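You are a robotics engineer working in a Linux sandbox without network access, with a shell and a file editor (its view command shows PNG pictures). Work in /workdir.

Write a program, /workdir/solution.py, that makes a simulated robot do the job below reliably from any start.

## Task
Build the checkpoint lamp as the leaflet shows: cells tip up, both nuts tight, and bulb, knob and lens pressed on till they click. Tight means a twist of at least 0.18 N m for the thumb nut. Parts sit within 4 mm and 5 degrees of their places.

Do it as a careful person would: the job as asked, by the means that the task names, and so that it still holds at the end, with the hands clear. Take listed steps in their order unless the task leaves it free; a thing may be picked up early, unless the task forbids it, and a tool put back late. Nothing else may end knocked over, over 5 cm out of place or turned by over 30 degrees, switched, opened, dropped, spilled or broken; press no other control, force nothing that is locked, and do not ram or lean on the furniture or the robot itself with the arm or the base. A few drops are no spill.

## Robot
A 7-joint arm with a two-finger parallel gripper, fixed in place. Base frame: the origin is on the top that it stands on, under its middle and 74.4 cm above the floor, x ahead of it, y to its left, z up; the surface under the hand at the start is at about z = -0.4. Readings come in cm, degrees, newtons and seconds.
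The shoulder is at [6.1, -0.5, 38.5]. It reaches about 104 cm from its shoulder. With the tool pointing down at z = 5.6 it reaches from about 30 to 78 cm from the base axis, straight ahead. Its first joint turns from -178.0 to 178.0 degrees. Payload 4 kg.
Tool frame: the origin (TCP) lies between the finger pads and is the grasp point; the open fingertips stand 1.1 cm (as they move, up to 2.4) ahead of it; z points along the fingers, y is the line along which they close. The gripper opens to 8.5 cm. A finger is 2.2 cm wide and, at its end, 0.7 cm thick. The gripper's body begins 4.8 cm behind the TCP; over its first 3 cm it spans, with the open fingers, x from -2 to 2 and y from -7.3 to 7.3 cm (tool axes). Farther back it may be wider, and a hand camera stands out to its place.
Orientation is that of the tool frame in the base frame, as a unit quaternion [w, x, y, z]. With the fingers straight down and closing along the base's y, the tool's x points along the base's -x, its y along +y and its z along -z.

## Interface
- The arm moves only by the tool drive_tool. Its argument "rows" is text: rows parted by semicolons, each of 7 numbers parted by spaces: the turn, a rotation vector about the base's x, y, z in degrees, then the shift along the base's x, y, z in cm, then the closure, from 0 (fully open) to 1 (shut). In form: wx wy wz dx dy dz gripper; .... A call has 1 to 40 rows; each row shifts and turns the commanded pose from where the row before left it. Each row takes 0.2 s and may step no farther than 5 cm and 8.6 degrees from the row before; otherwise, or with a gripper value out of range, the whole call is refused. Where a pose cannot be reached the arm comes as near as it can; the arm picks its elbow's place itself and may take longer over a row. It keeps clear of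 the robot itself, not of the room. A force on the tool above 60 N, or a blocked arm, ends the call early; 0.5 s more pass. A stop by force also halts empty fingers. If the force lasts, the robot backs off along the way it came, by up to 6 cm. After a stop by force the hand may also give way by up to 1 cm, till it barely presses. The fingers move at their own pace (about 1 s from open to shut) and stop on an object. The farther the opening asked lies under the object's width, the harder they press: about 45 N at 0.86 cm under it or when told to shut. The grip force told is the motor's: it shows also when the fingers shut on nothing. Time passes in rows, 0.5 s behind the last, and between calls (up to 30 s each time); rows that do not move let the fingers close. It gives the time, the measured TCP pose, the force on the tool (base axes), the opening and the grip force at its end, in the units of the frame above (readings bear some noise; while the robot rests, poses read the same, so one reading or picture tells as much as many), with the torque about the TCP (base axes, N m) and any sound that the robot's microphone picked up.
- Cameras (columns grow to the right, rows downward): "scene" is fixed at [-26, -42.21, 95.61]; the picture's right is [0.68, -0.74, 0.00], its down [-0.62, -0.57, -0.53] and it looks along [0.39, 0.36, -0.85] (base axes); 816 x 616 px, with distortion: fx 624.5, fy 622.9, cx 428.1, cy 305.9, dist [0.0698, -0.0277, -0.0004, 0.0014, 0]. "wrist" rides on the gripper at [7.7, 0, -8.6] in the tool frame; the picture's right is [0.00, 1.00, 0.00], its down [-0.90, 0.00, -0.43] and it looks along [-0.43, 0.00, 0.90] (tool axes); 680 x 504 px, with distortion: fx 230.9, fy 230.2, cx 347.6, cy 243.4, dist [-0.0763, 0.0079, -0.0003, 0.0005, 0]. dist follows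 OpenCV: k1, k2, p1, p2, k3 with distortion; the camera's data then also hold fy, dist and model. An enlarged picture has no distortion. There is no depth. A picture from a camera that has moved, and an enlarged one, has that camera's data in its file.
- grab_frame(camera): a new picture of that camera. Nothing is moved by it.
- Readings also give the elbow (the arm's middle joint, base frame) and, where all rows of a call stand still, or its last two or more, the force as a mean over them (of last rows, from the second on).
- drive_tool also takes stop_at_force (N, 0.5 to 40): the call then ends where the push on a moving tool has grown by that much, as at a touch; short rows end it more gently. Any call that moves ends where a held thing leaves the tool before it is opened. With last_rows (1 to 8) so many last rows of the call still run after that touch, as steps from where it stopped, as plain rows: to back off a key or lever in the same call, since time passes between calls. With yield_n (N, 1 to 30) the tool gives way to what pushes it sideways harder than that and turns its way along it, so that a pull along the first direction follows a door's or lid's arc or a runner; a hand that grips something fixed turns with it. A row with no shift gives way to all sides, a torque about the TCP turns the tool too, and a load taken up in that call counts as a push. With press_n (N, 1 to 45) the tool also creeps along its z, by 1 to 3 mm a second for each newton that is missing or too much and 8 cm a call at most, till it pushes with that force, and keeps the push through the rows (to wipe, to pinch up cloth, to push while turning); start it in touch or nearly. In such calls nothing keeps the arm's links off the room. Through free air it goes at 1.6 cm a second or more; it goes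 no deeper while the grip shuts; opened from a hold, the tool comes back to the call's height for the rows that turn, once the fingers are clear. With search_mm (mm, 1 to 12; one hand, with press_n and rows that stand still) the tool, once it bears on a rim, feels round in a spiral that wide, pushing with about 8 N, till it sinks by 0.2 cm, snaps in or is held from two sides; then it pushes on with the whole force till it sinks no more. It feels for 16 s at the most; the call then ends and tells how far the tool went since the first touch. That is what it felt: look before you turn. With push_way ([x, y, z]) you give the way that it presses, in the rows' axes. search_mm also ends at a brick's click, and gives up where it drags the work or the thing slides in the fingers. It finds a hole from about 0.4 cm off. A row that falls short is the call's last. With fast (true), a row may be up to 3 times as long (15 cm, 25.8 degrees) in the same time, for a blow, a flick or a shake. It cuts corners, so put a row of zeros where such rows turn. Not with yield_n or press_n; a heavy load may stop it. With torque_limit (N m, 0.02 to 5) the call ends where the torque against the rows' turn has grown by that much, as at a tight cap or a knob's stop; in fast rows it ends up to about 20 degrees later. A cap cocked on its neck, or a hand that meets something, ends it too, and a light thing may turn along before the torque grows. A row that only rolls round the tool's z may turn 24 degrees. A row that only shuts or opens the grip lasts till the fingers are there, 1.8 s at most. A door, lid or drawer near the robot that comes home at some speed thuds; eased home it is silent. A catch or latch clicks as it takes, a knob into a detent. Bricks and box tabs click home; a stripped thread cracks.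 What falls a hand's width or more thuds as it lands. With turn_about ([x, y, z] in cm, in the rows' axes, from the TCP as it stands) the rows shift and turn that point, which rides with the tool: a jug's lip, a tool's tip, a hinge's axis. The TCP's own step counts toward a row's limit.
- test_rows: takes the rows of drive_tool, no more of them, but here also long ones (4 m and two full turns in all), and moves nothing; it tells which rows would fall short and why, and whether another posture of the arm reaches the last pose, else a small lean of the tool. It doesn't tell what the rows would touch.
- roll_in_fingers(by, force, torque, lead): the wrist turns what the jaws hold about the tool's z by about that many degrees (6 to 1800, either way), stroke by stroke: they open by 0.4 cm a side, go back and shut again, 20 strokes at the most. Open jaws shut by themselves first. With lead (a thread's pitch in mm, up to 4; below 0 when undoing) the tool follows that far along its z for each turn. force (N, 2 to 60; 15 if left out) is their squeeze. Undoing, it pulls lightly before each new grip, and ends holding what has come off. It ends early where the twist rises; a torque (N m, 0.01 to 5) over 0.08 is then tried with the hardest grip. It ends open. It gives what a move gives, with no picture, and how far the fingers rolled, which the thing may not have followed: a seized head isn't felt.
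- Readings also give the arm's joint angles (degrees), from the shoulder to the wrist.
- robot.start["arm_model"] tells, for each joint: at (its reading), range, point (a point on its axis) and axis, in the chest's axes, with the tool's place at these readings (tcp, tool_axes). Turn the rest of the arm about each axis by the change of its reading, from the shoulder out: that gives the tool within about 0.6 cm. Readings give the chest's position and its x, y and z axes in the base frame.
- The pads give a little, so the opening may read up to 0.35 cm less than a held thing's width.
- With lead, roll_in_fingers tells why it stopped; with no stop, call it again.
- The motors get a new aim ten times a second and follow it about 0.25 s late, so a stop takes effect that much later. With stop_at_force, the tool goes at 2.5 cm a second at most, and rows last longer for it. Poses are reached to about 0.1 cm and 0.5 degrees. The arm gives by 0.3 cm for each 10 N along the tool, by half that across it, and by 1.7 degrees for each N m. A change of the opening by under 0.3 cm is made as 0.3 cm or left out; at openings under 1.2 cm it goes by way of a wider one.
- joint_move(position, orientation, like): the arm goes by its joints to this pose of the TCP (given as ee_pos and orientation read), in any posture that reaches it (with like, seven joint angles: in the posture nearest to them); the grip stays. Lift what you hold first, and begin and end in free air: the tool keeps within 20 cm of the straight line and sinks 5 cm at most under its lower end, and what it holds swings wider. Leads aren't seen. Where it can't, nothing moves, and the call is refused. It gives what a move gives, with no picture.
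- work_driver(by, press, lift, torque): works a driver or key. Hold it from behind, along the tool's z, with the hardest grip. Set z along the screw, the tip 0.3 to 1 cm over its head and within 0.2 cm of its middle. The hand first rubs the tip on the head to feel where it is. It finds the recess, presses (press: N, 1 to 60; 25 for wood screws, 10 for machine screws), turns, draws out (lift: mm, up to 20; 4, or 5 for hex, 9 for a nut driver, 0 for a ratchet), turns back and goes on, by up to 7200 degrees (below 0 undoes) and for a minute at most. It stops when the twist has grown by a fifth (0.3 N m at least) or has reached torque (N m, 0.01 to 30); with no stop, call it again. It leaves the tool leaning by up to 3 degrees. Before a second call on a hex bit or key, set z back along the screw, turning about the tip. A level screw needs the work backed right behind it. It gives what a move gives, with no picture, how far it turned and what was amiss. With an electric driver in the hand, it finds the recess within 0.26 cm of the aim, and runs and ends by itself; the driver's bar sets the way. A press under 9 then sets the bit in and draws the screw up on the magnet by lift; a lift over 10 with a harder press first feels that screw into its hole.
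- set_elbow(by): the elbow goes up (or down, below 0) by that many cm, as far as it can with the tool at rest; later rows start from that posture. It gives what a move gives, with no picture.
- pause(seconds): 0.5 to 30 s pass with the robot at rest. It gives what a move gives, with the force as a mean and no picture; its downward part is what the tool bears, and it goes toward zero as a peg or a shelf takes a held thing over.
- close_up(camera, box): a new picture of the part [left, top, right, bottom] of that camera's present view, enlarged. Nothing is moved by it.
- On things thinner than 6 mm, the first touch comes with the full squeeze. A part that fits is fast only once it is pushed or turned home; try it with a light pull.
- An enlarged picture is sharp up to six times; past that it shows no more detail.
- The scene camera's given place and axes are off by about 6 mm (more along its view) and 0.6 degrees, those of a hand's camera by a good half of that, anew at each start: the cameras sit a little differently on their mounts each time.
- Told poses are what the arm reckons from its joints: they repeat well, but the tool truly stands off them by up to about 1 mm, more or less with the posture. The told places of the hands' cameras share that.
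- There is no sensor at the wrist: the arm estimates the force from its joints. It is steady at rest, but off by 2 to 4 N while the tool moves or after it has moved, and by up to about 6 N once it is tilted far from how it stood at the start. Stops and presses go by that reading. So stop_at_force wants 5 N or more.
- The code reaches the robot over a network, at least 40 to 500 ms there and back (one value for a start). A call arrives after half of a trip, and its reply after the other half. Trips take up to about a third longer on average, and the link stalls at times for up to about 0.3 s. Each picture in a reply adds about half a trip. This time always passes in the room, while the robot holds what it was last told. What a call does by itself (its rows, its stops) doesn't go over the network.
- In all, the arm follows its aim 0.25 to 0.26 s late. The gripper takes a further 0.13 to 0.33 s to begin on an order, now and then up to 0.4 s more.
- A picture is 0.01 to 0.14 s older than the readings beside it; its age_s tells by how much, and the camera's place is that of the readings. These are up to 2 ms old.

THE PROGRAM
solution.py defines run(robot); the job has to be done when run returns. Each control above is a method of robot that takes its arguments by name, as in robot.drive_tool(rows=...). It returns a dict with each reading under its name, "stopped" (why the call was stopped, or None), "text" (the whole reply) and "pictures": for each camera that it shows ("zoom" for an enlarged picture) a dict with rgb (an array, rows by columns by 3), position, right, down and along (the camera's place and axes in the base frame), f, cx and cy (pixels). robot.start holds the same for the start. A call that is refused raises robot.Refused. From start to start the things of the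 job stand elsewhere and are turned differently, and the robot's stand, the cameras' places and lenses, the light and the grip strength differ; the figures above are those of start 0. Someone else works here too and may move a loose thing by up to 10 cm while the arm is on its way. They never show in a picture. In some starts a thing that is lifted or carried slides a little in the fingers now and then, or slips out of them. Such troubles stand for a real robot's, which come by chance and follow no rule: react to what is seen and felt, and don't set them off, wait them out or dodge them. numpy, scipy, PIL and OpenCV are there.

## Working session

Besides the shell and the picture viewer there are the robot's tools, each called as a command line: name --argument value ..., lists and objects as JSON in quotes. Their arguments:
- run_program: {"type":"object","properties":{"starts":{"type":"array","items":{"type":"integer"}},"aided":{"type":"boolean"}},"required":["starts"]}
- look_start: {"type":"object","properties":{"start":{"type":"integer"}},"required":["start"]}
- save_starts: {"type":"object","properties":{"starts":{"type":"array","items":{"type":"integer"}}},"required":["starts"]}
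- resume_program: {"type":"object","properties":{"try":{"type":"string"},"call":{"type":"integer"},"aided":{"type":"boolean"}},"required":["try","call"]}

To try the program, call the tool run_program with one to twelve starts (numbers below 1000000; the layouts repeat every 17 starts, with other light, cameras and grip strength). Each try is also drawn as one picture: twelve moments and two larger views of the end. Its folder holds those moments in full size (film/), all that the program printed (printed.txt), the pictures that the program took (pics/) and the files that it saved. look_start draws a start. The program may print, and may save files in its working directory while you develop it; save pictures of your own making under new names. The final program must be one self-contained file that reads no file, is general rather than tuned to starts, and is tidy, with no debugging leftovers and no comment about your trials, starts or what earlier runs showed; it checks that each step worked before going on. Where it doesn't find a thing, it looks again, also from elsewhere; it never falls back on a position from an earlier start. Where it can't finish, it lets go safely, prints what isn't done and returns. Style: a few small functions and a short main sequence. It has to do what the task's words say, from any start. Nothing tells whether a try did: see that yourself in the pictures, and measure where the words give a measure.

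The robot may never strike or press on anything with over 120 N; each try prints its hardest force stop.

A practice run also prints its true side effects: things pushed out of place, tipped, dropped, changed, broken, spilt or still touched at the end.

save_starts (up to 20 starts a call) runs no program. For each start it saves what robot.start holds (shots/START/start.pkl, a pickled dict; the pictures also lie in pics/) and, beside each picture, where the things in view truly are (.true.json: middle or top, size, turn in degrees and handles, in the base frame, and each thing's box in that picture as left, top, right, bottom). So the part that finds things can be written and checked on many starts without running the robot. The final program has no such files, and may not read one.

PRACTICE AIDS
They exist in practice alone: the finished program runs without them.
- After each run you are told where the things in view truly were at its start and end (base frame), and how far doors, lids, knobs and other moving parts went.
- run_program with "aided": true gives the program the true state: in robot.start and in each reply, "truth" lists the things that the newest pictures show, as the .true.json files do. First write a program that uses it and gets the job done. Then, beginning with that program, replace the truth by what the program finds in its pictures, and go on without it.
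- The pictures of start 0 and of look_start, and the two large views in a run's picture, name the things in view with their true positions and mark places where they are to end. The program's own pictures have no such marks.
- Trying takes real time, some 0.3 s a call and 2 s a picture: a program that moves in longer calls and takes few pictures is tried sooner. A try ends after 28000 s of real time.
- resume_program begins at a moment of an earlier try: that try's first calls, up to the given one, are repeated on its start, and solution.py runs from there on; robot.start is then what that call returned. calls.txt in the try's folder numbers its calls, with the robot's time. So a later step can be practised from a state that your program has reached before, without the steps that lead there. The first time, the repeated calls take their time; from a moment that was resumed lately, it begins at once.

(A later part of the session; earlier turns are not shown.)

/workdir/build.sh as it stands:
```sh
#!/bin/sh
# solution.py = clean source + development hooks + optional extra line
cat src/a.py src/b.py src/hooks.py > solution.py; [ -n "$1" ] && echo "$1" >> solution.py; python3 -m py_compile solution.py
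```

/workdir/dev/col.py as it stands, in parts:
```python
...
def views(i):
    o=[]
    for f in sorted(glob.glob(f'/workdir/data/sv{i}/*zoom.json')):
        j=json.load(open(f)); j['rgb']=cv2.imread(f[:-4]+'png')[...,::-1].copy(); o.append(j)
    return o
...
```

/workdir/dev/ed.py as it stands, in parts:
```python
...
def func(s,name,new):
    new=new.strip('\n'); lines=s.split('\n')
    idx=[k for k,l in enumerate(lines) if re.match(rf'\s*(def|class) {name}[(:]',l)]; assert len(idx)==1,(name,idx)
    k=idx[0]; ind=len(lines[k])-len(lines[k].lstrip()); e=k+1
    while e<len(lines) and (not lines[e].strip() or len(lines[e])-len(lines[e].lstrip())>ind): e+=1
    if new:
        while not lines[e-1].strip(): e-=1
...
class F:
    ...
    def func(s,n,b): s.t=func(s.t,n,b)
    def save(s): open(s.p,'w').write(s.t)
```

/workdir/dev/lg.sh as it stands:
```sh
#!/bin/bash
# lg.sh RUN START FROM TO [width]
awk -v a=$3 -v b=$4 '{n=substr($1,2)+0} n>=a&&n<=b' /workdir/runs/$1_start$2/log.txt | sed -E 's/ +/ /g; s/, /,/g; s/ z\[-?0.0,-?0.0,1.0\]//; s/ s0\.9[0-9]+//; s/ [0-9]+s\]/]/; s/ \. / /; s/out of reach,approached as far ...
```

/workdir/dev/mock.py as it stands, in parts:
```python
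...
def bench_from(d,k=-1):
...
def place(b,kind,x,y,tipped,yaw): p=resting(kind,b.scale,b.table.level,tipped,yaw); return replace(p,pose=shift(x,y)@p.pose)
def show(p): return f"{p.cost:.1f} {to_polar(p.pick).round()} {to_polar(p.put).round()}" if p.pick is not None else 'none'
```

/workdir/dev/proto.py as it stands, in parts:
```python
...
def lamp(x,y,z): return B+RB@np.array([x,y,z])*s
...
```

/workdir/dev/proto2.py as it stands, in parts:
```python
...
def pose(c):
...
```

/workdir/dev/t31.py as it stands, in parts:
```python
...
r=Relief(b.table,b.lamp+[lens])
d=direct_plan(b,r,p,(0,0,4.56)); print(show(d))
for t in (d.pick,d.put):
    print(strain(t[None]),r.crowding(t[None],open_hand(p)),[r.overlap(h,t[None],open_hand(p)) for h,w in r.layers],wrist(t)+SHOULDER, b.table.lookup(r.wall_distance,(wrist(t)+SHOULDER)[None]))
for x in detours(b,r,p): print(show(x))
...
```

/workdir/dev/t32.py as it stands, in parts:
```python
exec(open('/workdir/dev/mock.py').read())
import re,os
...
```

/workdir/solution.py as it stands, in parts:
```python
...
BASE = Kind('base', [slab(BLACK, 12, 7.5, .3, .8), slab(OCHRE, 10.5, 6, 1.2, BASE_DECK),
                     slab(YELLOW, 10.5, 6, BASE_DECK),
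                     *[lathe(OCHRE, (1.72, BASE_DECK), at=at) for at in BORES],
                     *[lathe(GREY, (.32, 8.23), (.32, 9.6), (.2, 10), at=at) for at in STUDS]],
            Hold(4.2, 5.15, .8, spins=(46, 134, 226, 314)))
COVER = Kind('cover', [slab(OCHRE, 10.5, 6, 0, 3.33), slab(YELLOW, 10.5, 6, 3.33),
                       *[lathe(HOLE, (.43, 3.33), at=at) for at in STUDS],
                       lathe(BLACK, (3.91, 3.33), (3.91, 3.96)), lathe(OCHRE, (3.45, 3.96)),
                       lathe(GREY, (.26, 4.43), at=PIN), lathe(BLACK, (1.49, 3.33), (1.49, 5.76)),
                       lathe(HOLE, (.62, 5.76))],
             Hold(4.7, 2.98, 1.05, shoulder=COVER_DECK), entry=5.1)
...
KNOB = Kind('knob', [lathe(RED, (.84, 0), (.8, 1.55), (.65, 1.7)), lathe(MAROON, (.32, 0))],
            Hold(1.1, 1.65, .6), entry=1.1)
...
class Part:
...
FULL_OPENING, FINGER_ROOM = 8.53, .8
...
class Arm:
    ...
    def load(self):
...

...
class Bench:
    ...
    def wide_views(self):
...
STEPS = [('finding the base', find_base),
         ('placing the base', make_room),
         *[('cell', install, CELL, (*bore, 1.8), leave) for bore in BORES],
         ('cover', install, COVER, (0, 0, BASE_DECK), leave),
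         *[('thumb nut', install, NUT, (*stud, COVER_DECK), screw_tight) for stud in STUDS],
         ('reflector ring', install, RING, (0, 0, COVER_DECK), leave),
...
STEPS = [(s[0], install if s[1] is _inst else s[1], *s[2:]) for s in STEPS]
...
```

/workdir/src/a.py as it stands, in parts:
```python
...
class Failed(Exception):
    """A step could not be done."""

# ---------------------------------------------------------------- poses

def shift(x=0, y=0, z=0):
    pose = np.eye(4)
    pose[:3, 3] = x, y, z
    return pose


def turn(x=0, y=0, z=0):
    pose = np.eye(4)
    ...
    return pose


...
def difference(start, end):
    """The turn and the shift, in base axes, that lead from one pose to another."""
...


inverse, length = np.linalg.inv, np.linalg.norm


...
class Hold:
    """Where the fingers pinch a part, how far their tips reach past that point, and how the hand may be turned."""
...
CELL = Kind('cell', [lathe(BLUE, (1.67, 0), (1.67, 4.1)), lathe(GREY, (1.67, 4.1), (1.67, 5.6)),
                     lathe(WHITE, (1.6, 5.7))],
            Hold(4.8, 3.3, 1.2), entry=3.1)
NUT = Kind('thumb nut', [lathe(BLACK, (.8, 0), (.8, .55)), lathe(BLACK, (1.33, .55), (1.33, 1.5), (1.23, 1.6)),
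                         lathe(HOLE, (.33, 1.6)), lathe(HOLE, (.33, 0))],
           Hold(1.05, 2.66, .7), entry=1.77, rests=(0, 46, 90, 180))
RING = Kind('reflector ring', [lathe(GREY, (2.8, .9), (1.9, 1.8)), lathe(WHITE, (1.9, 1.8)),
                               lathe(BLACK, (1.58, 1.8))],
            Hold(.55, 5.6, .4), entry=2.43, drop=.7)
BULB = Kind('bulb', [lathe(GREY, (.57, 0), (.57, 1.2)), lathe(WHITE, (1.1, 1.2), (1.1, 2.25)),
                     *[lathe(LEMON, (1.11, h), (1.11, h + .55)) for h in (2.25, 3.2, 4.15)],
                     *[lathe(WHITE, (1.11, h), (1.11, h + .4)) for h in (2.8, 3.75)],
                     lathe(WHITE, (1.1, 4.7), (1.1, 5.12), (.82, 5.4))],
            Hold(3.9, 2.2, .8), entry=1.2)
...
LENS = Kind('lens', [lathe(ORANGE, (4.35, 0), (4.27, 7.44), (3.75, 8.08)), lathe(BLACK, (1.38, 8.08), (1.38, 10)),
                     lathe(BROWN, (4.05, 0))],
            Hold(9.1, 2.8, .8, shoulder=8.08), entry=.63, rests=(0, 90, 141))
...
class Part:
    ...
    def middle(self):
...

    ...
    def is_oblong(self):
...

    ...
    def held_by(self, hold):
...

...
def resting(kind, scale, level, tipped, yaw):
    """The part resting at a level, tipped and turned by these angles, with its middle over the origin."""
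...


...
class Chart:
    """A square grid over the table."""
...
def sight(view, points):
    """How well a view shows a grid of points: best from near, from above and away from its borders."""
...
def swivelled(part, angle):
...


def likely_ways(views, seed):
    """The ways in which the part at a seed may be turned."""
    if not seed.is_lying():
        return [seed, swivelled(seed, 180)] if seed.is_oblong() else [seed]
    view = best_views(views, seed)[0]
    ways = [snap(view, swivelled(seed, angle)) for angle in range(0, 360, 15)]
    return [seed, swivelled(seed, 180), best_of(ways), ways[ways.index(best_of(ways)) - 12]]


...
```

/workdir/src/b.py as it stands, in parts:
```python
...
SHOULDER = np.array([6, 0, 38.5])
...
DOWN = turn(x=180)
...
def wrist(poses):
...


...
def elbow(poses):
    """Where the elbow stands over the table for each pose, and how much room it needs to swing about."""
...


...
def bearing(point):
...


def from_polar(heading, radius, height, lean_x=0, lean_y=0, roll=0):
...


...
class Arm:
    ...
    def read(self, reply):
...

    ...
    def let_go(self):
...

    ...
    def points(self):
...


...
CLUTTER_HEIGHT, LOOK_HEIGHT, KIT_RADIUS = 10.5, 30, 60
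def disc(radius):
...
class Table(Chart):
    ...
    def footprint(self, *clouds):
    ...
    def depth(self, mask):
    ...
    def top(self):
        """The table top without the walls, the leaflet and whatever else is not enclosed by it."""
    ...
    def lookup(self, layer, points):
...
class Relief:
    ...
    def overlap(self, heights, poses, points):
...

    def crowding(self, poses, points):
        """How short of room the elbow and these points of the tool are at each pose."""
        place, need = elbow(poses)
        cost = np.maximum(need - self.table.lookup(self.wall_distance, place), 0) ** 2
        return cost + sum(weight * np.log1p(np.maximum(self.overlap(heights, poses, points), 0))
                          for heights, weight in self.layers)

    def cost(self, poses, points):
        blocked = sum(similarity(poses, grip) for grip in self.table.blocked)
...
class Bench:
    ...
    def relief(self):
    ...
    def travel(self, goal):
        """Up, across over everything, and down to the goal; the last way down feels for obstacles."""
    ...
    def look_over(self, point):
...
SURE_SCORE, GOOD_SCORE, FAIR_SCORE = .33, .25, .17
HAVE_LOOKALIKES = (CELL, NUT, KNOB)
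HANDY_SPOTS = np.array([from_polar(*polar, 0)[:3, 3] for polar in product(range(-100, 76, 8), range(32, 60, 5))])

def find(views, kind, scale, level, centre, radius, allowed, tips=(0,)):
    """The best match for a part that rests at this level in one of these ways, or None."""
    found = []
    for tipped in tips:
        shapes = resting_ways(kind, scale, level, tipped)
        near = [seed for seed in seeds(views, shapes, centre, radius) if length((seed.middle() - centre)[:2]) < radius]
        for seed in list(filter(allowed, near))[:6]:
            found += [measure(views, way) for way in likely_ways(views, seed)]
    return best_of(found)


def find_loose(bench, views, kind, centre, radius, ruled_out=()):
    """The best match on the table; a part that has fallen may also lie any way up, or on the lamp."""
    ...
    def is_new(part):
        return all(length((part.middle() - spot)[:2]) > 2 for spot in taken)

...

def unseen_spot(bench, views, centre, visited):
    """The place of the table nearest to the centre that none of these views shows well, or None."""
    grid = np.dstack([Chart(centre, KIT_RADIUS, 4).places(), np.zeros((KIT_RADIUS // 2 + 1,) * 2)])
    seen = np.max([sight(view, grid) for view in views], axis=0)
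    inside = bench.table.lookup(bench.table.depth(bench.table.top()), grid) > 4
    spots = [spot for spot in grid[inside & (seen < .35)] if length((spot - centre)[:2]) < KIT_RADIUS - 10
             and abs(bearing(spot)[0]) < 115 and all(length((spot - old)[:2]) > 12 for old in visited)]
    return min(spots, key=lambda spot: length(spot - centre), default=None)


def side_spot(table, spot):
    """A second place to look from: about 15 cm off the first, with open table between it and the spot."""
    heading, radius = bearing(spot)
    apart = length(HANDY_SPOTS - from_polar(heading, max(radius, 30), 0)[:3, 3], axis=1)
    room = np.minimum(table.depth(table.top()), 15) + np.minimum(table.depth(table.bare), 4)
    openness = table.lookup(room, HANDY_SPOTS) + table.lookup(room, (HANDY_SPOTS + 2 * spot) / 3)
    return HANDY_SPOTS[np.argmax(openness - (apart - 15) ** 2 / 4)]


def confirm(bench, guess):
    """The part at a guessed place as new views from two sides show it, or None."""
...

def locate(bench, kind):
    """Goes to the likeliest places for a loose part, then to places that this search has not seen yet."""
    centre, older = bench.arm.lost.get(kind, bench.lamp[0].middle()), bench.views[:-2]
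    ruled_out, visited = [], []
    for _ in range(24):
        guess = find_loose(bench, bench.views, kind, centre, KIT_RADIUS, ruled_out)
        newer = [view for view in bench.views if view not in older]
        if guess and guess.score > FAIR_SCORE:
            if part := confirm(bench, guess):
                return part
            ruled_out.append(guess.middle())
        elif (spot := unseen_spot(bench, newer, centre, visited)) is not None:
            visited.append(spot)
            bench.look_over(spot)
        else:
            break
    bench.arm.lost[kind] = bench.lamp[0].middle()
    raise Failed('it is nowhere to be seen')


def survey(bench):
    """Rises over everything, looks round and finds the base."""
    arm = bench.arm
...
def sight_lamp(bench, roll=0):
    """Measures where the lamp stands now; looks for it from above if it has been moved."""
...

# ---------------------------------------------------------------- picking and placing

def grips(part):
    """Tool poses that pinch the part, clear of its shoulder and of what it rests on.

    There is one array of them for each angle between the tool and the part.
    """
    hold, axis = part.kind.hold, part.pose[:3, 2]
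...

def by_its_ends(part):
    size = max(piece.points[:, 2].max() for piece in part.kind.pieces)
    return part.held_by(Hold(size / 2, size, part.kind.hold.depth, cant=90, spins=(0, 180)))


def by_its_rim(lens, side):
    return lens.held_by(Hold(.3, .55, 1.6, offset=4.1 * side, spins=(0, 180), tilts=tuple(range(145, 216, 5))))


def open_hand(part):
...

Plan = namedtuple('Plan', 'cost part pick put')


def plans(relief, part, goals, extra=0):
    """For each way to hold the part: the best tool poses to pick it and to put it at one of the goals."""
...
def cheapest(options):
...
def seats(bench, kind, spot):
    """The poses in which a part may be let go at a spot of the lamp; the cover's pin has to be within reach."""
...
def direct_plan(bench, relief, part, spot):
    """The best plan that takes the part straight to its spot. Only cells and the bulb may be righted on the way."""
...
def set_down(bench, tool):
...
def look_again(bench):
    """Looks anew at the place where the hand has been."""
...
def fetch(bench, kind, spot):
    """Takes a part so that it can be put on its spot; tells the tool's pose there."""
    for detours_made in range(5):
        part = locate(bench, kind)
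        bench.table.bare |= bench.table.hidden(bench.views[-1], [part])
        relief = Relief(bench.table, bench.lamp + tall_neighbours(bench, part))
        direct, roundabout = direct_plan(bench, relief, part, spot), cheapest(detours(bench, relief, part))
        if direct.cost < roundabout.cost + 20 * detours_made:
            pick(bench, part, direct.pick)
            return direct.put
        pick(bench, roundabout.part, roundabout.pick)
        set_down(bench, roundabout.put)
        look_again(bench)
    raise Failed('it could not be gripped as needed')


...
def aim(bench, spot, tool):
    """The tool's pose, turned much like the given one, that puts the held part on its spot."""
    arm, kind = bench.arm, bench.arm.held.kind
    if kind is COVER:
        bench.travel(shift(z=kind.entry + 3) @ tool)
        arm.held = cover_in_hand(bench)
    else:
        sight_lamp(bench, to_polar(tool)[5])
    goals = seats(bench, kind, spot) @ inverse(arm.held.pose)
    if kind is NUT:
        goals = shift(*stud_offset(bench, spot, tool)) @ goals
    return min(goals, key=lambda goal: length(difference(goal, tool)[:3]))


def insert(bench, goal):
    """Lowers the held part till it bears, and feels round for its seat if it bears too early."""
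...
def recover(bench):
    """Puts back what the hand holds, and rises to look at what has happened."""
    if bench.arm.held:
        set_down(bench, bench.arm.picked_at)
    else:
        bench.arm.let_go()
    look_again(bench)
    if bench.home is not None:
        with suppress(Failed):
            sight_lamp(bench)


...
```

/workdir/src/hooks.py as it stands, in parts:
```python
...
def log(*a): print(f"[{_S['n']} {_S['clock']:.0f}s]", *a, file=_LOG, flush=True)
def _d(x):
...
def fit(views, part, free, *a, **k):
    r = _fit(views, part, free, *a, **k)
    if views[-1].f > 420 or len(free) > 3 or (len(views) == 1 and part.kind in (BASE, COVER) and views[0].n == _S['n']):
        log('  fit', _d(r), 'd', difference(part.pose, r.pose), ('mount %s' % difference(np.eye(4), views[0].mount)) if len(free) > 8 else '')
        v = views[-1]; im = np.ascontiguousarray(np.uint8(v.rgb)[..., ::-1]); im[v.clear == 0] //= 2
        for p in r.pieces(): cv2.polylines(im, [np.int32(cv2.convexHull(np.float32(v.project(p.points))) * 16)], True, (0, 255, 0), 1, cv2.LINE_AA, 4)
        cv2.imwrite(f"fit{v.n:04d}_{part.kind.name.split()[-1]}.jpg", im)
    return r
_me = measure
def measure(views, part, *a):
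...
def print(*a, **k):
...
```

```bash
cd /workdir && cat > /tmp/e.py <<'E'
import sys; sys.path.insert(0,'/workdir/dev'); from ed import *
b=F('b')
b.func('crowding','''
    def crowding(self, poses, points):
        """How short of room the elbow, the wrist and these points of the tool are at each pose."""
        joints = (elbow(poses), (wrist(poses) + SHOULDER, 10))
        cost = sum(np.maximum(need - self.table.lookup(self.wall_distance, place), 0) ** 2 for place, need in joints)
        return cost + sum(weight * np.log1p(np.maximum(self.overlap(heights, poses, points), 0))
                          for heights, weight in self.layers)
''')
b.func('locate','''
def locate(bench, kind):
    """Goes to the likeliest places for a loose part, then to places that this search has not seen yet."""
    centre, older = bench.lamp[0].middle(), bench.views[:-2]
    last_seen = bench.arm.lost.get(kind, centre)
    radius = max(KIT_RADIUS, apart(last_seen, centre) + 20)
    ruled_out, visited = [], []
    for _ in range(24):
        guess = find_loose(bench, bench.views, kind, centre, radius, ruled_out)
        newer = [view for view in bench.views if view not in older]
        if guess and guess.score > FAIR_SCORE:
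            if part := confirm(bench, guess):
                return part
            ruled_out.append(guess.middle())
        elif spots := unseen_spots(bench.table, newer, centre, radius - 10, visited):
            visited.append(min(spots, key=lambda spot: apart(spot, last_seen)))
            bench.look_over(visited[-1])
        else:
            break
    bench.arm.lost[kind] = last_seen
    raise Failed('it is nowhere to be seen')
''')
b.func('unseen_spot','''
def unseen_spots(table, views, centre, radius, visited):
    """The places of the table round the centre that none of these views shows well."""
    chart = Chart(centre, radius, 4)
    grid = np.dstack([chart.places(), np.zeros(chart.shape)])
    seen = np.max([sight(view, grid) for view in views], axis=0)
    inside = (table.lookup(table.depth(table.top()), grid) > 4) & (apart(grid, centre) < radius)
    return [spot for spot in grid[inside & (seen < .35)]
            if abs(bearing(spot)[0]) < 115 and all(apart(spot, old) > 12 for old in visited)]
''')
b.sub("if length((seed.middle() - centre)[:2]) < radius]","if apart(seed.middle(), centre) < radius]")
b.sub("all(length((part.middle() - spot)[:2]) > 2 for spot in taken)","all(apart(part.middle(), spot) > 2 for spot in taken)")
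b.sub('''    apart = length(HANDY_SPOTS - from_polar(heading, max(radius, 30), 0)[:3, 3], axis=1)
''','''    baseline = apart(HANDY_SPOTS, from_polar(heading, max(radius, 30), 0)[:3, 3])
''')
b.sub("(apart - 15) ** 2","(baseline - 15) ** 2")
b.sub("product(range(-100, 76, 8), range(32, 60, 5))","product(range(-100, 93, 8), range(32, 60, 5))")
b.func('detour','''
def prospects(relief, part, places, goals):
    """For each pose of the part on its side: how awkward it would be to right it at one of the goals."""
    regrips = [shift(z=part.kind.hold.height) @ turn(z=spin) @ DOWN @ turn(y=tilt) @ shift(z=-2)
               for spin, tilt in ((180, -45), (180, -55), (0, 55))]
    return np.min([relief.cost(places @ regrip, open_hand(part)) + relief.cost(goals @ regrip, open_hand(part)).min()
                   for regrip in regrips], axis=0)


def free_places(bench, relief, part, tipped, goals):
    """The best poses in the open to set the part down in, tipped by that much, and their costs."""
    table, radius = bench.table, length(part.points() - part.middle(), axis=1).max()
    room = table.lookup(table.depth(relief.likely < table.level + .5), HANDY_SPOTS) - radius
    margin = table.lookup(table.depth(table.top()), HANDY_SPOTS)
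    way = apart(HANDY_SPOTS, part.middle()) + apart(HANDY_SPOTS, bench.lamp[0].middle())
    costs = way / 20 + 10 * np.maximum(1 - room, 0) - np.minimum(room, 4) - np.minimum(margin, 16) / 2
    costs += np.maximum(apart(HANDY_SPOTS, bench.lamp[0].middle()) - KIT_RADIUS + 10, 0) ** 2
    spots = np.argsort(costs)[:30]
    rests = [resting(part.kind, part.scale, table.level, tipped, yaw).pose for yaw in range(0, 360, 15)]
    places = np.array([shift(*spot) @ rest for spot in HANDY_SPOTS[spots] for rest in rests])
    costs = np.repeat(costs[spots] - costs.min(), len(rests))
    if tipped == 90:
        costs += prospects(relief, part, places, goals)
    best = np.argsort(costs)[:144]
    if tipped:
        return np.vstack([places[best], places[best] @ turn(z=180)]), np.tile(costs[best], 2)
    return places[best], costs[best]
''')
b.func('detours','''
def detours(bench, relief, part, goals):
    """Plans toward a better grip: a part on its head is laid down, one on its side is stood up or moved as it lies."""
    if part.tipped() <= 90 and part.kind is not BULB:
        places, costs = free_places(bench, relief, part, 0, goals)
        yield from plans(relief, part, places, costs + DETOUR_COST)
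    if part.tipped() >= 90 or part.kind is BULB:
        tipped = 70 if part.kind is RING and part.tipped() > 90 else 90
        places, costs = free_places(bench, relief, part, tipped, goals)
        costs += DETOUR_COST * (.5 if part.kind is BULB else 3)
        yield from plans(relief, part, places, costs)
        for hold in makeshift_holds(part):
            yield from plans(relief, part.held_by(hold), places, costs + DETOUR_COST)
''')
b.func('by_its_ends','''
def makeshift_holds(part):
    """Other ways to pinch a fallen part: the lens by its rim, anything else by its two ends."""
    if part.kind is LENS:
        return [Hold(.3, .55, 1.6, offset=side, spins=(0, 180), tilts=range(145, 216, 5)) for side in (4.1, -4.1)]
    size = max(piece.points[:, 2].max() for piece in part.kind.pieces)
    return [Hold(size / 2, size, part.kind.hold.depth, cant=90, spins=(0, 180))]
''')
b.func('by_its_rim','')
b.func('direct_plan','''
def direct_plans(relief, part, goals):
    """Plans that take the part straight to its seat. Only cells and the bulb may be righted on the way."""
    may_lean = part.kind in (CELL, BULB) or not (part.kind is NUT or part.tipped())
    return [plan for plan in plans(relief, part, goals) if may_lean or plan.put[2, 2] < -.999]
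''')
b.sub('''        direct, roundabout = direct_plan(bench, relief, part, spot), cheapest(detours(bench, relief, part))
''','''        goals = seats(bench, kind, spot)
        direct, roundabout = cheapest(direct_plans(relief, part, goals)), cheapest(detours(bench, relief, part, goals))
''')
b.sub("Plan = namedtuple('Plan', 'cost part pick put')\n\n\n","")
b.sub('''# ---------------------------------------------------------------- picking and placing

''','''# ---------------------------------------------------------------- picking and placing

DETOUR_COST = 8
Plan = namedtuple('Plan', 'cost part pick put')


''')
b.func('recover','''
def free_hand(bench):
    """Lets go; what the hand has lifted goes back to where it was taken."""
    arm = bench.arm
    if arm.held and length(difference(arm.pose, arm.picked_at)[3:]) > .5:
        set_down(bench, arm.picked_at)
    else:
        arm.let_go()


def recover(bench):
    """Frees the hand, and rises to look at what has happened."""
    free_hand(bench)
    look_again(bench)
    if bench.home is not None:
        with suppress(Failed):
            sight_lamp(bench)
''')
b.sub('''    if bench.arm.held:
        set_down(bench, bench.arm.picked_at)
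    bench.travel(from_polar(0, 30, 40))''','''    free_hand(bench)
    bench.travel(from_polar(0, 30, 40))''')
b.save()
a=F('a')
a.sub('''inverse, length = np.linalg.inv, np.linalg.norm
''','''def apart(points, point):
    """The level distance."""
    return length((points - point)[..., :2], axis=-1)
''')
a.sub('''# ---------------------------------------------------------------- poses

''','''# ---------------------------------------------------------------- poses

inverse, length = np.linalg.inv, np.linalg.norm


''')
a.sub("        return [seed, swivelled(seed, 180)] if seed.is_oblong() else [seed]","        return [swivelled(seed, angle) for angle in (0, 6, -6, 180, 186, 174)] if seed.is_oblong() else [seed]")
a.save()
h=F('hooks'); h.sub("unseen_spot ",""); h.sub("        log('  fit', _d(r)","        if not _S.get('quiet'): log('  fit', _d(r)")
h.sub("_me = measure","""_wu = way_up
def way_up(*a):
    _S['quiet'] = True; r = _wu(*a); _S['quiet'] = False; log('way_up', _d(r)); return r
_me = measure"""); h.save()
E
python3 /tmp/e.py && cat > dev/t33.py <<'E'
# plans for the bulb in each saved layout
exec(open('/workdir/dev/mock.py').read())
import re,os
for d in sorted(glob.glob('runs/021_*')+glob.glob('runs/022_*')):
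    fs=sorted(glob.glob(d+'/state*.pkl')); ns=[int(f[-8:-4]) for f in fs]
    for l in open(d+'/log.txt'):
        m=re.match(r'\[(\d+) .*locate bulb -> <bulb \[(.*?)\] z(\[.*?\])',l)
        if m:
            k=np.searchsorted(ns,int(m[1]))-1; b=bench_from(os.path.basename(d),k); z=np.array(eval(m[3])); o=np.array(m[2].split(),float)+2.7*z
            p=place(b,BULB,o[0],o[1],90,np.degrees(np.arctan2(z[1],z[0]))); b.table.bare|=cv2.dilate(np.uint8(b.table.footprint(p.points())),disc(2))>0
            r=b.relief(); g=seats(b,BULB,(0,0,4.56)); t=time.time(); D=cheapest(detours(b,r,p,g))
            print(d[-3:],int(d[-3:])%17,show(cheapest(direct_plans(r,p,g))),'|',show(D),D.part.kind.hold.cant,'%.1fs'%(time.time()-t)); break
E
python3 dev/t33.py
```

```text
204 0 112.0 [-102.   29.    3.   17.   18.  136.] [-23.  26.  13.  63.  17. -75.] | 10.9 [-101.   29.    2.    0.   -0.  135.] [-91.  36.   2.  -0.   0. -44.] 0 3.1s
205 1 14.0 [-53.  36.   3.  17. -18.  43.] [ -2.  30.  13.  57.  31. -61.] | 15.5 [-52.  37.   2.  -0.   0.  42.] [-35.  46.   2.   0.   0. -25.] 0 3.2s
206 2 9.1 [-18.  51.   2. -29.  -7. -76.] [ -1.  34.  13.  40.  45. -42.] | 9.4 [-19.  51.   2.   0.   0. -75.] [-21.  51.   2.  -0.   0.  36.] 0 3.2s
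207 3 108.3 [ 41.  27.   2.  -9. -23. -21.] [ 52.  46.  13. -65.  -2.  91.] | 11.0 [ 40.  28.   2.   0.   0. -20.] [ 62.  32.   2.   0.  -0. -92.] 0 3.1s
208 4 107.4 [-80.  43.   2.  19.  29. -33.] [-37.  26.  13.   3. -55.   3.] | 10.5 [-80.  42.   2.  -3.  -4. 146.] [-83.  41.   2.   3.   4. -37.] 0 3.2s
209 5 109.8 [-31.  34.   2.  34.  10. -73.] [  8.  28.  13.   4. -55.   5.] | 12.1 [-30.  34.   2.  -0.  -0. 105.] [-75.  36.   2.  -0.   0. -45.] 0 3.1s
210 6 137.5 [-19.  41.   2.  -0.   0. -81.] [  48.   44.   12.  -57.   70. -141.] | 11.1 [-19.  41.   2. -10.  -2.  99.] [75. 36.  2. -7.  7. 45.] 0 3.3s
211 7 105.2 [-78.  33.   2.  -8. -44. -10.] [-11.  27.  13.  44.   8. -79.] | 10.8 [-78.  34.   2.  -3. -15. -10.] [-91.  36.   2. -11. -11. -44.] 0 3.3s
214 10 119.1 [  -5.   37.    3.    9.   -4. -111.] [ 49.  35.  13.   4. -80.   3.] | 10.6 [-5. 37.  3. -0. -0. 69.] [-12.  46.   3.  -0.   0.  -3.] 0 3.2s
216 12 33.3 [-95.  29.   2. -40.  51.  38.] [-31.  30.  14.  24.   6. 105.] | 11.0 [-96.  28.   3.  -0.  -0.  39.] [-91.  36.   3.   0.  -0. 136.] 0 3.1s
218 14 5.1 [-88.  68.   2.  11. -44.  14.] [-67.  29.  13.  33.  31. -47.] | 9.9 [-88.  69.   2.  -0.   0.  14.] [-11.  41.   2.   0.   0. -34.] 0 3.1s
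220 16 112.0 [-63.  24.   2.  10. -23.  24.] [ -5.  26.  12.  60.  25. -67.] | 10.3 [-62.  25.   2.  -2.   5.  24.] [-75.  36.   2.   4.   4. -45.] 0 3.1s
222 1 14.9 [-52.  36.   3.  17. -18.  43.] [ -2.  31.  13.  57.  31. -62.] | 18.0 [-52.  37.   2.  -0.   0.  42.] [-43.  46.   2.   0.   0. -32.] 0 3.2s
223 2 9.1 [-18.  51.   2. -29.  -7. -76.] [ -2.  35.  13.  39.  45. -41.] | 9.9 [-19.  51.   2.   0.   0. -75.] [-20.  51.   2.  -0.   0.   5.] 0 3.1s
224 3 112.2 [ 41.  27.   3. -11. -28. -21.] [ 52.  46.  13. -59.   9.  81.] | 12.9 [ 40.  28.   2.   3.   9. -20.] [92. 56.  2.  0. 10. -2.] 0 3.2s
225 4 107.4 [-80.  43.   2.  19.  29. -33.] [-36.  26.  13.   2. -55.   2.] | 11.0 [-80.  42.   2.   3.   4. -33.] [ -85.   41.    2.    2.   -5. -155.] 0 3.1s
227 6 135.3 [-19.  41.   2.  -0.   0.  98.] [ 49.  42.  12. -80. -42. 118.] | 12.3 [-19.  41.   2.  -0.   0.  98.] [-12.  46.   2.  -0.   0.  -3.] 0 3.2s
229 8 118.0 [-71.  55.   3.   3.  15. -13.] [-32.  28.  13.  59.  46. 128.] | 13.3 [-71.  55.   3.  -0.   0. -13.] [-91.  52.   3.  -0.  -0.  76.] 0 3.8s
232 11 38.0 [-33.  27.   2.  16.  63. -14.] [  22.   30.   14.  -25.    4. -100.] | 15.3 [-33.  26.   3.  -0.   0. -15.] [69. 47.  3. -0. -0. 66.] 0 3.3s
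235 14 11.3 [-88.  68.   2.  10. -39.  14.] [-67.  29.  13.  36.  34. -47.] | 17.1 [-88.  68.   2.  -0.   0.  14.] [ 3. 36.  2. -0.  0. 42.] 0 3.3s
```

```bash
cd /workdir && sed -i "s#print(d\[-3:\].*#q=replace(p,pose=D.put@inverse(D.pick)@p.pose); q=place(b,BULB,*q.middle()[:2],90,np.degrees(np.arctan2(q.pose[1,2],q.pose[0,2]))); print(d[-3:],int(d[-3:])%17,'%.1f'%D.cost,q.middle().round(),'|',show(cheapest(direct_plans(r,q,g)))); break#" dev/t33.py && python3 dev/t33.py; for s in 204 207 208 209 210 211 214 216 220; do grep -A4 "locate bulb" runs/021_start$s/log.txt | grep -m20 -A1 "find_loose lens" | grep cheapest | tail -1 | cut -c1-150; done
```

```text
204 0 10.9 [  5. -37.   1.] | 5.4 [-90.  36.   2. -32. -32. -45.] [-22.  26.  13.  41.  19. -65.]
205 1 15.5 [ 44. -28.   1.] | 5.2 [-35.  45.   2. -19. -41. -25.] [ -1.  30.  13.  40.  21. -62.]
206 2 9.4 [ 55. -18.   0.] | 5.2 [-21.  50.   2.  27. -36.  36.] [ -1.  35.  13.  17.  42. -23.]
207 3 11.0 [22. 28.  1.] | 6.0 [ 64.  32.   2. -45.   3.  86.] [ 49.  45.  14.  19. -41.  24.]
208 4 10.5 [ 10. -42.   0.] | 5.3 [-82.  40.   2. -27. -36. -38.] [-39.  29.  14.  32.  32. -45.]
209 5 12.1 [ 15. -36.   0.] | 5.4 [-74.  35.   2. -32. -31. -46.] [ 11.  30.  13. -43.  14.  71.]
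210 6 11.1 [15. 36.  0.] | 5.3 [ 74.  35.   2.  32. -31.  46.] [ 48.  44.  13. -28.  35.  39.]
211 7 10.8 [  5. -37.   0.] | 5.4 [-90.  36.   2. -32. -32. -45.] [-11.  27.  13.  44.   8. -79.]
214 10 10.6 [ 52. -10.   1.] | 5.3 [-12.  45.   3.  -2. -40.  -3.] [ 50.  38.  14. -26.  43.  31.]
216 12 11.0 [  5. -37.   1.] | 5.4 [-90.  36.   3. -32. -32. -45.] [-32.  31.  14.  41.  19. -65.]
218 14 9.9 [47. -9.  1.] | 5.2 [-10.  40.   2. -26. -37. -35.] [-67.  29.  13.  33.  31. -47.]
220 16 10.3 [ 15. -36.   0.] | 5.4 [-74.  35.   2. -32. -31. -46.] [  2.  26.  13. -37.  25.  56.]
222 1 18.0 [ 40. -33.   1.] | 6.3 [-43.  45.   2. -21. -34. -32.] [ -1.  31.  13.  44.  23. -62.]
223 2 9.9 [ 55. -18.   0.] | 5.2 [-20.  50.   2.   4. -40.   5.] [ -1.  35.  13.  18.  46. -22.]
224 3 12.9 [ 4. 57.  1.] | 5.2 [ 92.  55.   2.  -1. -40.  -2.] [ 51.  47.  14. -39.  31.  52.]
225 4 11.0 [ 10. -42.   0.] | 5.8 [-85.  40.   2.  15. -32.  25.] [-39.  29.  13.  45.  31. -55.]
227 6 12.3 [ 52. -10.   0.] | 5.3 [-12.  45.   2.  -2. -40.  -3.] [ 48.  44.  13. -37.  33.  48.]
229 8 13.3 [  4. -52.   1.] | 6.7 [ -90.   52.    3.  -43.   12. -105.] [-31.  29.  14.  24.  38. -33.]
232 11 15.3 [24. 44.  1.] | 7.3 [  70.   48.    3.  -36.   17. -115.] [ 23.  31.  14. -47.  17.  70.]
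235 14 17.1 [43.  3.  1.] | 5.9 [  2.  36.   2.  24. -26.  43.] [-61.  28.  13. -54.  12.  78.]
[431 1208s] cheapest -> <plan 10.8 [-91.0, 45.0, 2.0, -22.0, -39.0, -30.0] [-22.0, 26.0, 13.0, 41.0, 19.0, -65.0]>
[702 1967s] cheapest -> <plan 6.0 [69.0, 55.0, 2.0, -30.0, -33.0, -42.0] [51.0, 47.0, 14.0, -35.0, 28.0, 52.0]>
[394 971s] cheapest -> <plan 5.3 [-70.0, 40.0, 2.0, 29.0, -35.0, 39.0] [-39.0, 29.0, 14.0, 32.0, 32.0, -45.0]>
[378 1046s] cheapest -> <plan 5.4 [46.0, 40.0, 2.0, -33.0, -31.0, -46.0] [11.0, 30.0, 13.0, -43.0, 14.0, 71.0]>
[366 1031s] cheapest -> <plan 5.2 [-12.0, 50.0, 2.0, -2.0, -40.0, -2.0] [49.0, 44.0, 13.0, -38.0, 33.0, 49.0]>
[381 1051s] cheapest -> <plan 12.5 [-89.0, 36.0, 2.0, -32.0, -32.0, -45.0] [-11.0, 27.0, 13.0, 44.0, 8.0, -79.0]>
[380 1044s] cheapest -> <plan 5.3 [-4.0, 50.0, 3.0, 2.0, -40.0, 3.0] [50.0, 38.0, 14.0, -26.0, 43.0, 31.0]>
[430 1255s] cheapest -> <plan 11.1 [-90.0, 35.0, 3.0, -36.0, -35.0, -45.0] [-32.0, 31.0, 14.0, 36.0, 17.0, -65.0]>
[380 1085s] cheapest -> <plan 11.1 [-74.0, 35.0, 2.0, -32.0, -31.0, -46.0] [2.0, 26.0, 13.0, -37.0, 25.0, 56.0]>
```

```bash
cd /workdir
grep -nE "PRINT|==== install" runs/021_start208/log.txt | cut -c1-120 | tail -14; ls runs/021_start208/state*; dev/lg.sh 021 208 462 478 200 | grep -v " fit "; grep -c . runs/021_start208/calls.txt; grep -c REFUSED runs/021_start208/log.txt
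```

```text
655:[503 1194s] PRINT lens: it is nowhere to be seen
663:[510 1216s] ==== install lens real 1475 cpu 199
693:[536 1317s] PRINT lens: it is nowhere to be seen
701:[543 1338s] ==== install lens real 1651 cpu 283
729:[567 1439s] PRINT lens: it is nowhere to be seen
735:[572 1457s] ==== install lens real 1813 cpu 368
771:[604 1582s] PRINT lens: it is nowhere to be seen
779:[611 1604s] ==== install lens real 2006 cpu 472
807:[635 1715s] PRINT lens: it is nowhere to be seen
815:[642 1736s] ==== install lens real 2175 cpu 563
842:[665 1830s] PRINT lens: it is nowhere to be seen
850:[672 1851s] ==== install lens real 2325 cpu 648
877:[695 1959s] PRINT lens: it is nowhere to be seen
881:[698 1979s] PRINT Not done: lens
runs/021_start208/state0044.pkl
runs/021_start208/state0077.pkl
runs/021_start208/state0109.pkl
runs/021_start208/state0141.pkl
runs/021_start208/state0177.pkl
runs/021_start208/state0210.pkl
runs/021_start208/state0281.pkl
runs/021_start208/state0324.pkl
runs/021_start208/state0357.pkl
runs/021_start208/state0430.pkl
runs/021_start208/state0463.pkl
runs/021_start208/state0484.pkl
runs/021_start208/state0510.pkl
runs/021_start208/state0543.pkl
runs/021_start208/state0572.pkl
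runs/021_start208/state0611.pkl
runs/021_start208/state0642.pkl
runs/021_start208/state0672.pkl
[462] joint [23.78,-21.89,24.17] F [-2.1,0.2,1.5] Tz -0.26 w 2.4 q [-50,12,2,130,-1,39,1] 
[463] measure knob score 0.50
[463] inspect -> 
[463] ==== install lens real 1280 cpu 131
[463] find_loose lens -> <lens [ 31.7 -62.6 -0.61] yaw0.0 sc0.17>
[464] joint [26.97,-40.57,29.95] F [-1.0,-0.6,2.8] Tz -0.01 w 2.4 q [-63,19,0,106,0,43,1] 
[467] joint [28.65,-55.27,30.04] F [-2.5,0.5,1.3] Tz -0.09 w 2.4 q [-67,32,1,87,-1,42,0] 
[469] find_loose lens -> <lens [ 31.99 -59.19 -0.61] yaw0.0 sc0.57>
[469] locate lens -> <lens [ 31.99 -59.19 -0.61] yaw0.0 sc0.57>
[469] cheapest -> <plan 0.0 [-66.0,65.0,10.0,-0.0,0.0,-4.0] [-37.0,28.0,18.0,-0.0,-0.0,2.0]>
[469] cheapest -> <plan 8.0 [-66.0,65.0,10.0,-0.0,0.0,-4.0] [-84.0,37.0,10.0,-0.0,0.0,-6.0]>
[469] cheapest -> <plan 8.0 [-66.0,65.0,10.0,-0.0,0.0,-4.0] [-84.0,37.0,10.0,-0.0,0.0,-6.0]>
[470] drive 1 [28.66,-55.23,30.03] F [-2.2,0.9,1.7] Tz -0.08 w 3.6 q [-67,32,1,87,-1,42,0] 
[471] joint [31.99,-59.11,12.78] F [-1.8,-0.7,0.3] Tz -0.12 w 3.6 q [-66,61,1,57,-1,62,-4] 
[472] measure lens score 0.53
[473] drive 5 stop_a=6 [32.06,-59.44,11.98] F [-1.5,-0.3,-0.3] Tz -0.12 w 3.6 q [-66,62,1,56,-1,62,-3] 
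[474] drive 9 stop_a=6 [31.98,-59.35,10.29] F [-0.6,-0.8,0.9] Tz 0.04 w 3.6 q [-66,64,1,57,-1,59,-3] 
[475] drive 2 stop_a=6 [32.1,-59.3,10.0] F [1.1,-0.6,2.0] Tz -0.08 w 3.6 q [-66,64,1,57,-1,59,-3] 
[476] drive 1 [32.09,-59.43,9.98] F [-0.4,-0.5,2.1] Tz -0.14 w 2.76 q [-66,64,1,57,-1,59,-3] 
[476] pick -> 
[477] drive 6 [32.1,-59.32,27.22] F [-1.7,0.3,-0.1] Tz -0.05 w 0.0 q [-66,53,2,47,-1,80,-3] heard: thud / STOP 6: the held thing left the tool; the commanded pose is now the measured one
[477] sight_lamp FAILED it slipped out of the fingers
[477] aim FAILED it slipped out of the fingers
[477] PRINT lens: it slipped out of the fingers
[478] drive 1 [32.1,-59.33,27.24] F [-2.1,0.2,-0.6] Tz -0.07 w 0.79 q [-66,53,2,47,-1,80,-3] 
698
6
```

```bash
cd /workdir && cat > dev/mkresume.py <<'E'
import sys,pickle,glob,zlib,base64,numpy as np
d,n,step=sys.argv[1:4]; st=pickle.load(open(f'/workdir/runs/{d}/state{int(n):04d}.pkl','rb')); st['wooden']=st['wooden']//32*32+16
print(f'''
import zlib as _z, base64 as _64
_st = _pk.loads(_z.decompress(_64.b64decode({base64.b64encode(zlib.compress(pickle.dumps(st),9))!r})))
def _restore(b):
    K = {{k.name: k for k in (BASE, COVER, CELL, NUT, RING, BULB, KNOB, LENS)}}; t = b.table
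    b.mount[:] = _st['mount']; b.scale = _st['scale']; t.level = _st['level']
    b.lamp = [Part(K[n], p, b.scale) for n, p in _st['lamp']]; b.home = b.lamp[0].pose
    b.arm.robot.start['pictures'] = b.arm.robot.grab_frame(camera='wrist')['pictures']
    b.arm.closure = 1 - b.arm.opening / FULL_OPENING
    t.wooden = _st['wooden'] / 255; t.bare = np.unpackbits(_st['bare'])[:801 * 801].reshape(801, 801) > 0
    for side in (-25, 0, 25): b.travel(from_polar(side, 28, 45)); b.wide_views()
    {"b.arm.lost[%s] = np.array([%s, %s, 0.])" % tuple(sys.argv[4:7]) if len(sys.argv)>4 else ""}
_run2 = run
def run(robot):
    global STEPS
    if robot.start['clock'] > 1: STEPS = [('restore', _restore)] + STEPS[{step}:]
    _run2(robot)
''')
E
./build.sh && python3 dev/mkresume.py 021_start208 484 12 LENS 32 -59 >> solution.py && python3 -m py_compile solution.py && wc solution.py
```

```text
  1585   8878 119712 solution.py
```

resume_program --try "021_start208" --call 479 --aided true

```text
start 208: the program ran to its end; ended at 1572 s after 194 calls; force stops 0; side effects: none; picture: runs/023_start208/film.png
truly, at the start (base frame, cm): lamp base middle [28.4, -16.5, 4.3], turned -104.0 degrees; lamp cell middle [0.5, -35.8, 2.3], turned 174.0 degrees; lamp cell middle [29.8, -34.1, 2.3], turned 46.0 degrees; lamp cell middle [13.0, -47.4, 2.3], turned 160.0 degrees; lamp cell middle [21.4, -38.3, 2.3], turned -130.0 degrees; lamp cover middle [41.9, 6.1, 2.2], turned -105.0 degrees; reflector ring middle [39.1, 24.0, 0.2], turned -110.0 degrees; thumb nut middle [28.4, 21.8, 0.1], turned 87.0 degrees; thumb nut middle [25.7, 12.0, 0.1], turned -83.0 degrees; plug-in bulb middle [13.7, -40.5, 0.4], turned -16.0 degrees; amber lens middle [32.0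, -59.3, 4.3], turned 93.0 degrees; switch knob middle [51.2, 7.9, 0.1], turned 127.0 degrees; leaflet middle [52.6, -23.8, 13.3], turned -105.0 degrees; battery pack middle [51.4, 31.9, 3.7], turned -105.0 degrees; battery pack middle [46.1, 33.3, 3.7], turned -105.0 degrees
truly, at the end (base frame, cm): lamp base middle [28.4, -16.4, 4.3], turned -104.0 degrees; lamp cover middle [28.4, -16.6, 7.1], turned -104.0 degrees; thumb nut middle [30.4, -8.7, 8.4], turned 12.0 degrees; thumb nut middle [26.5, -24.1, 8.4], turned -167.0 degrees; amber lens middle [28.4, -16.6, 12.6], turned -159.0 degrees; switch knob middle [22.9, -20.9, 8.6], turned 61.0 degrees; leaflet middle [52.6, -23.8, 13.3], turned -105.0 degrees
78 lens: the hand met something beside it
190 The lamp is built.
```

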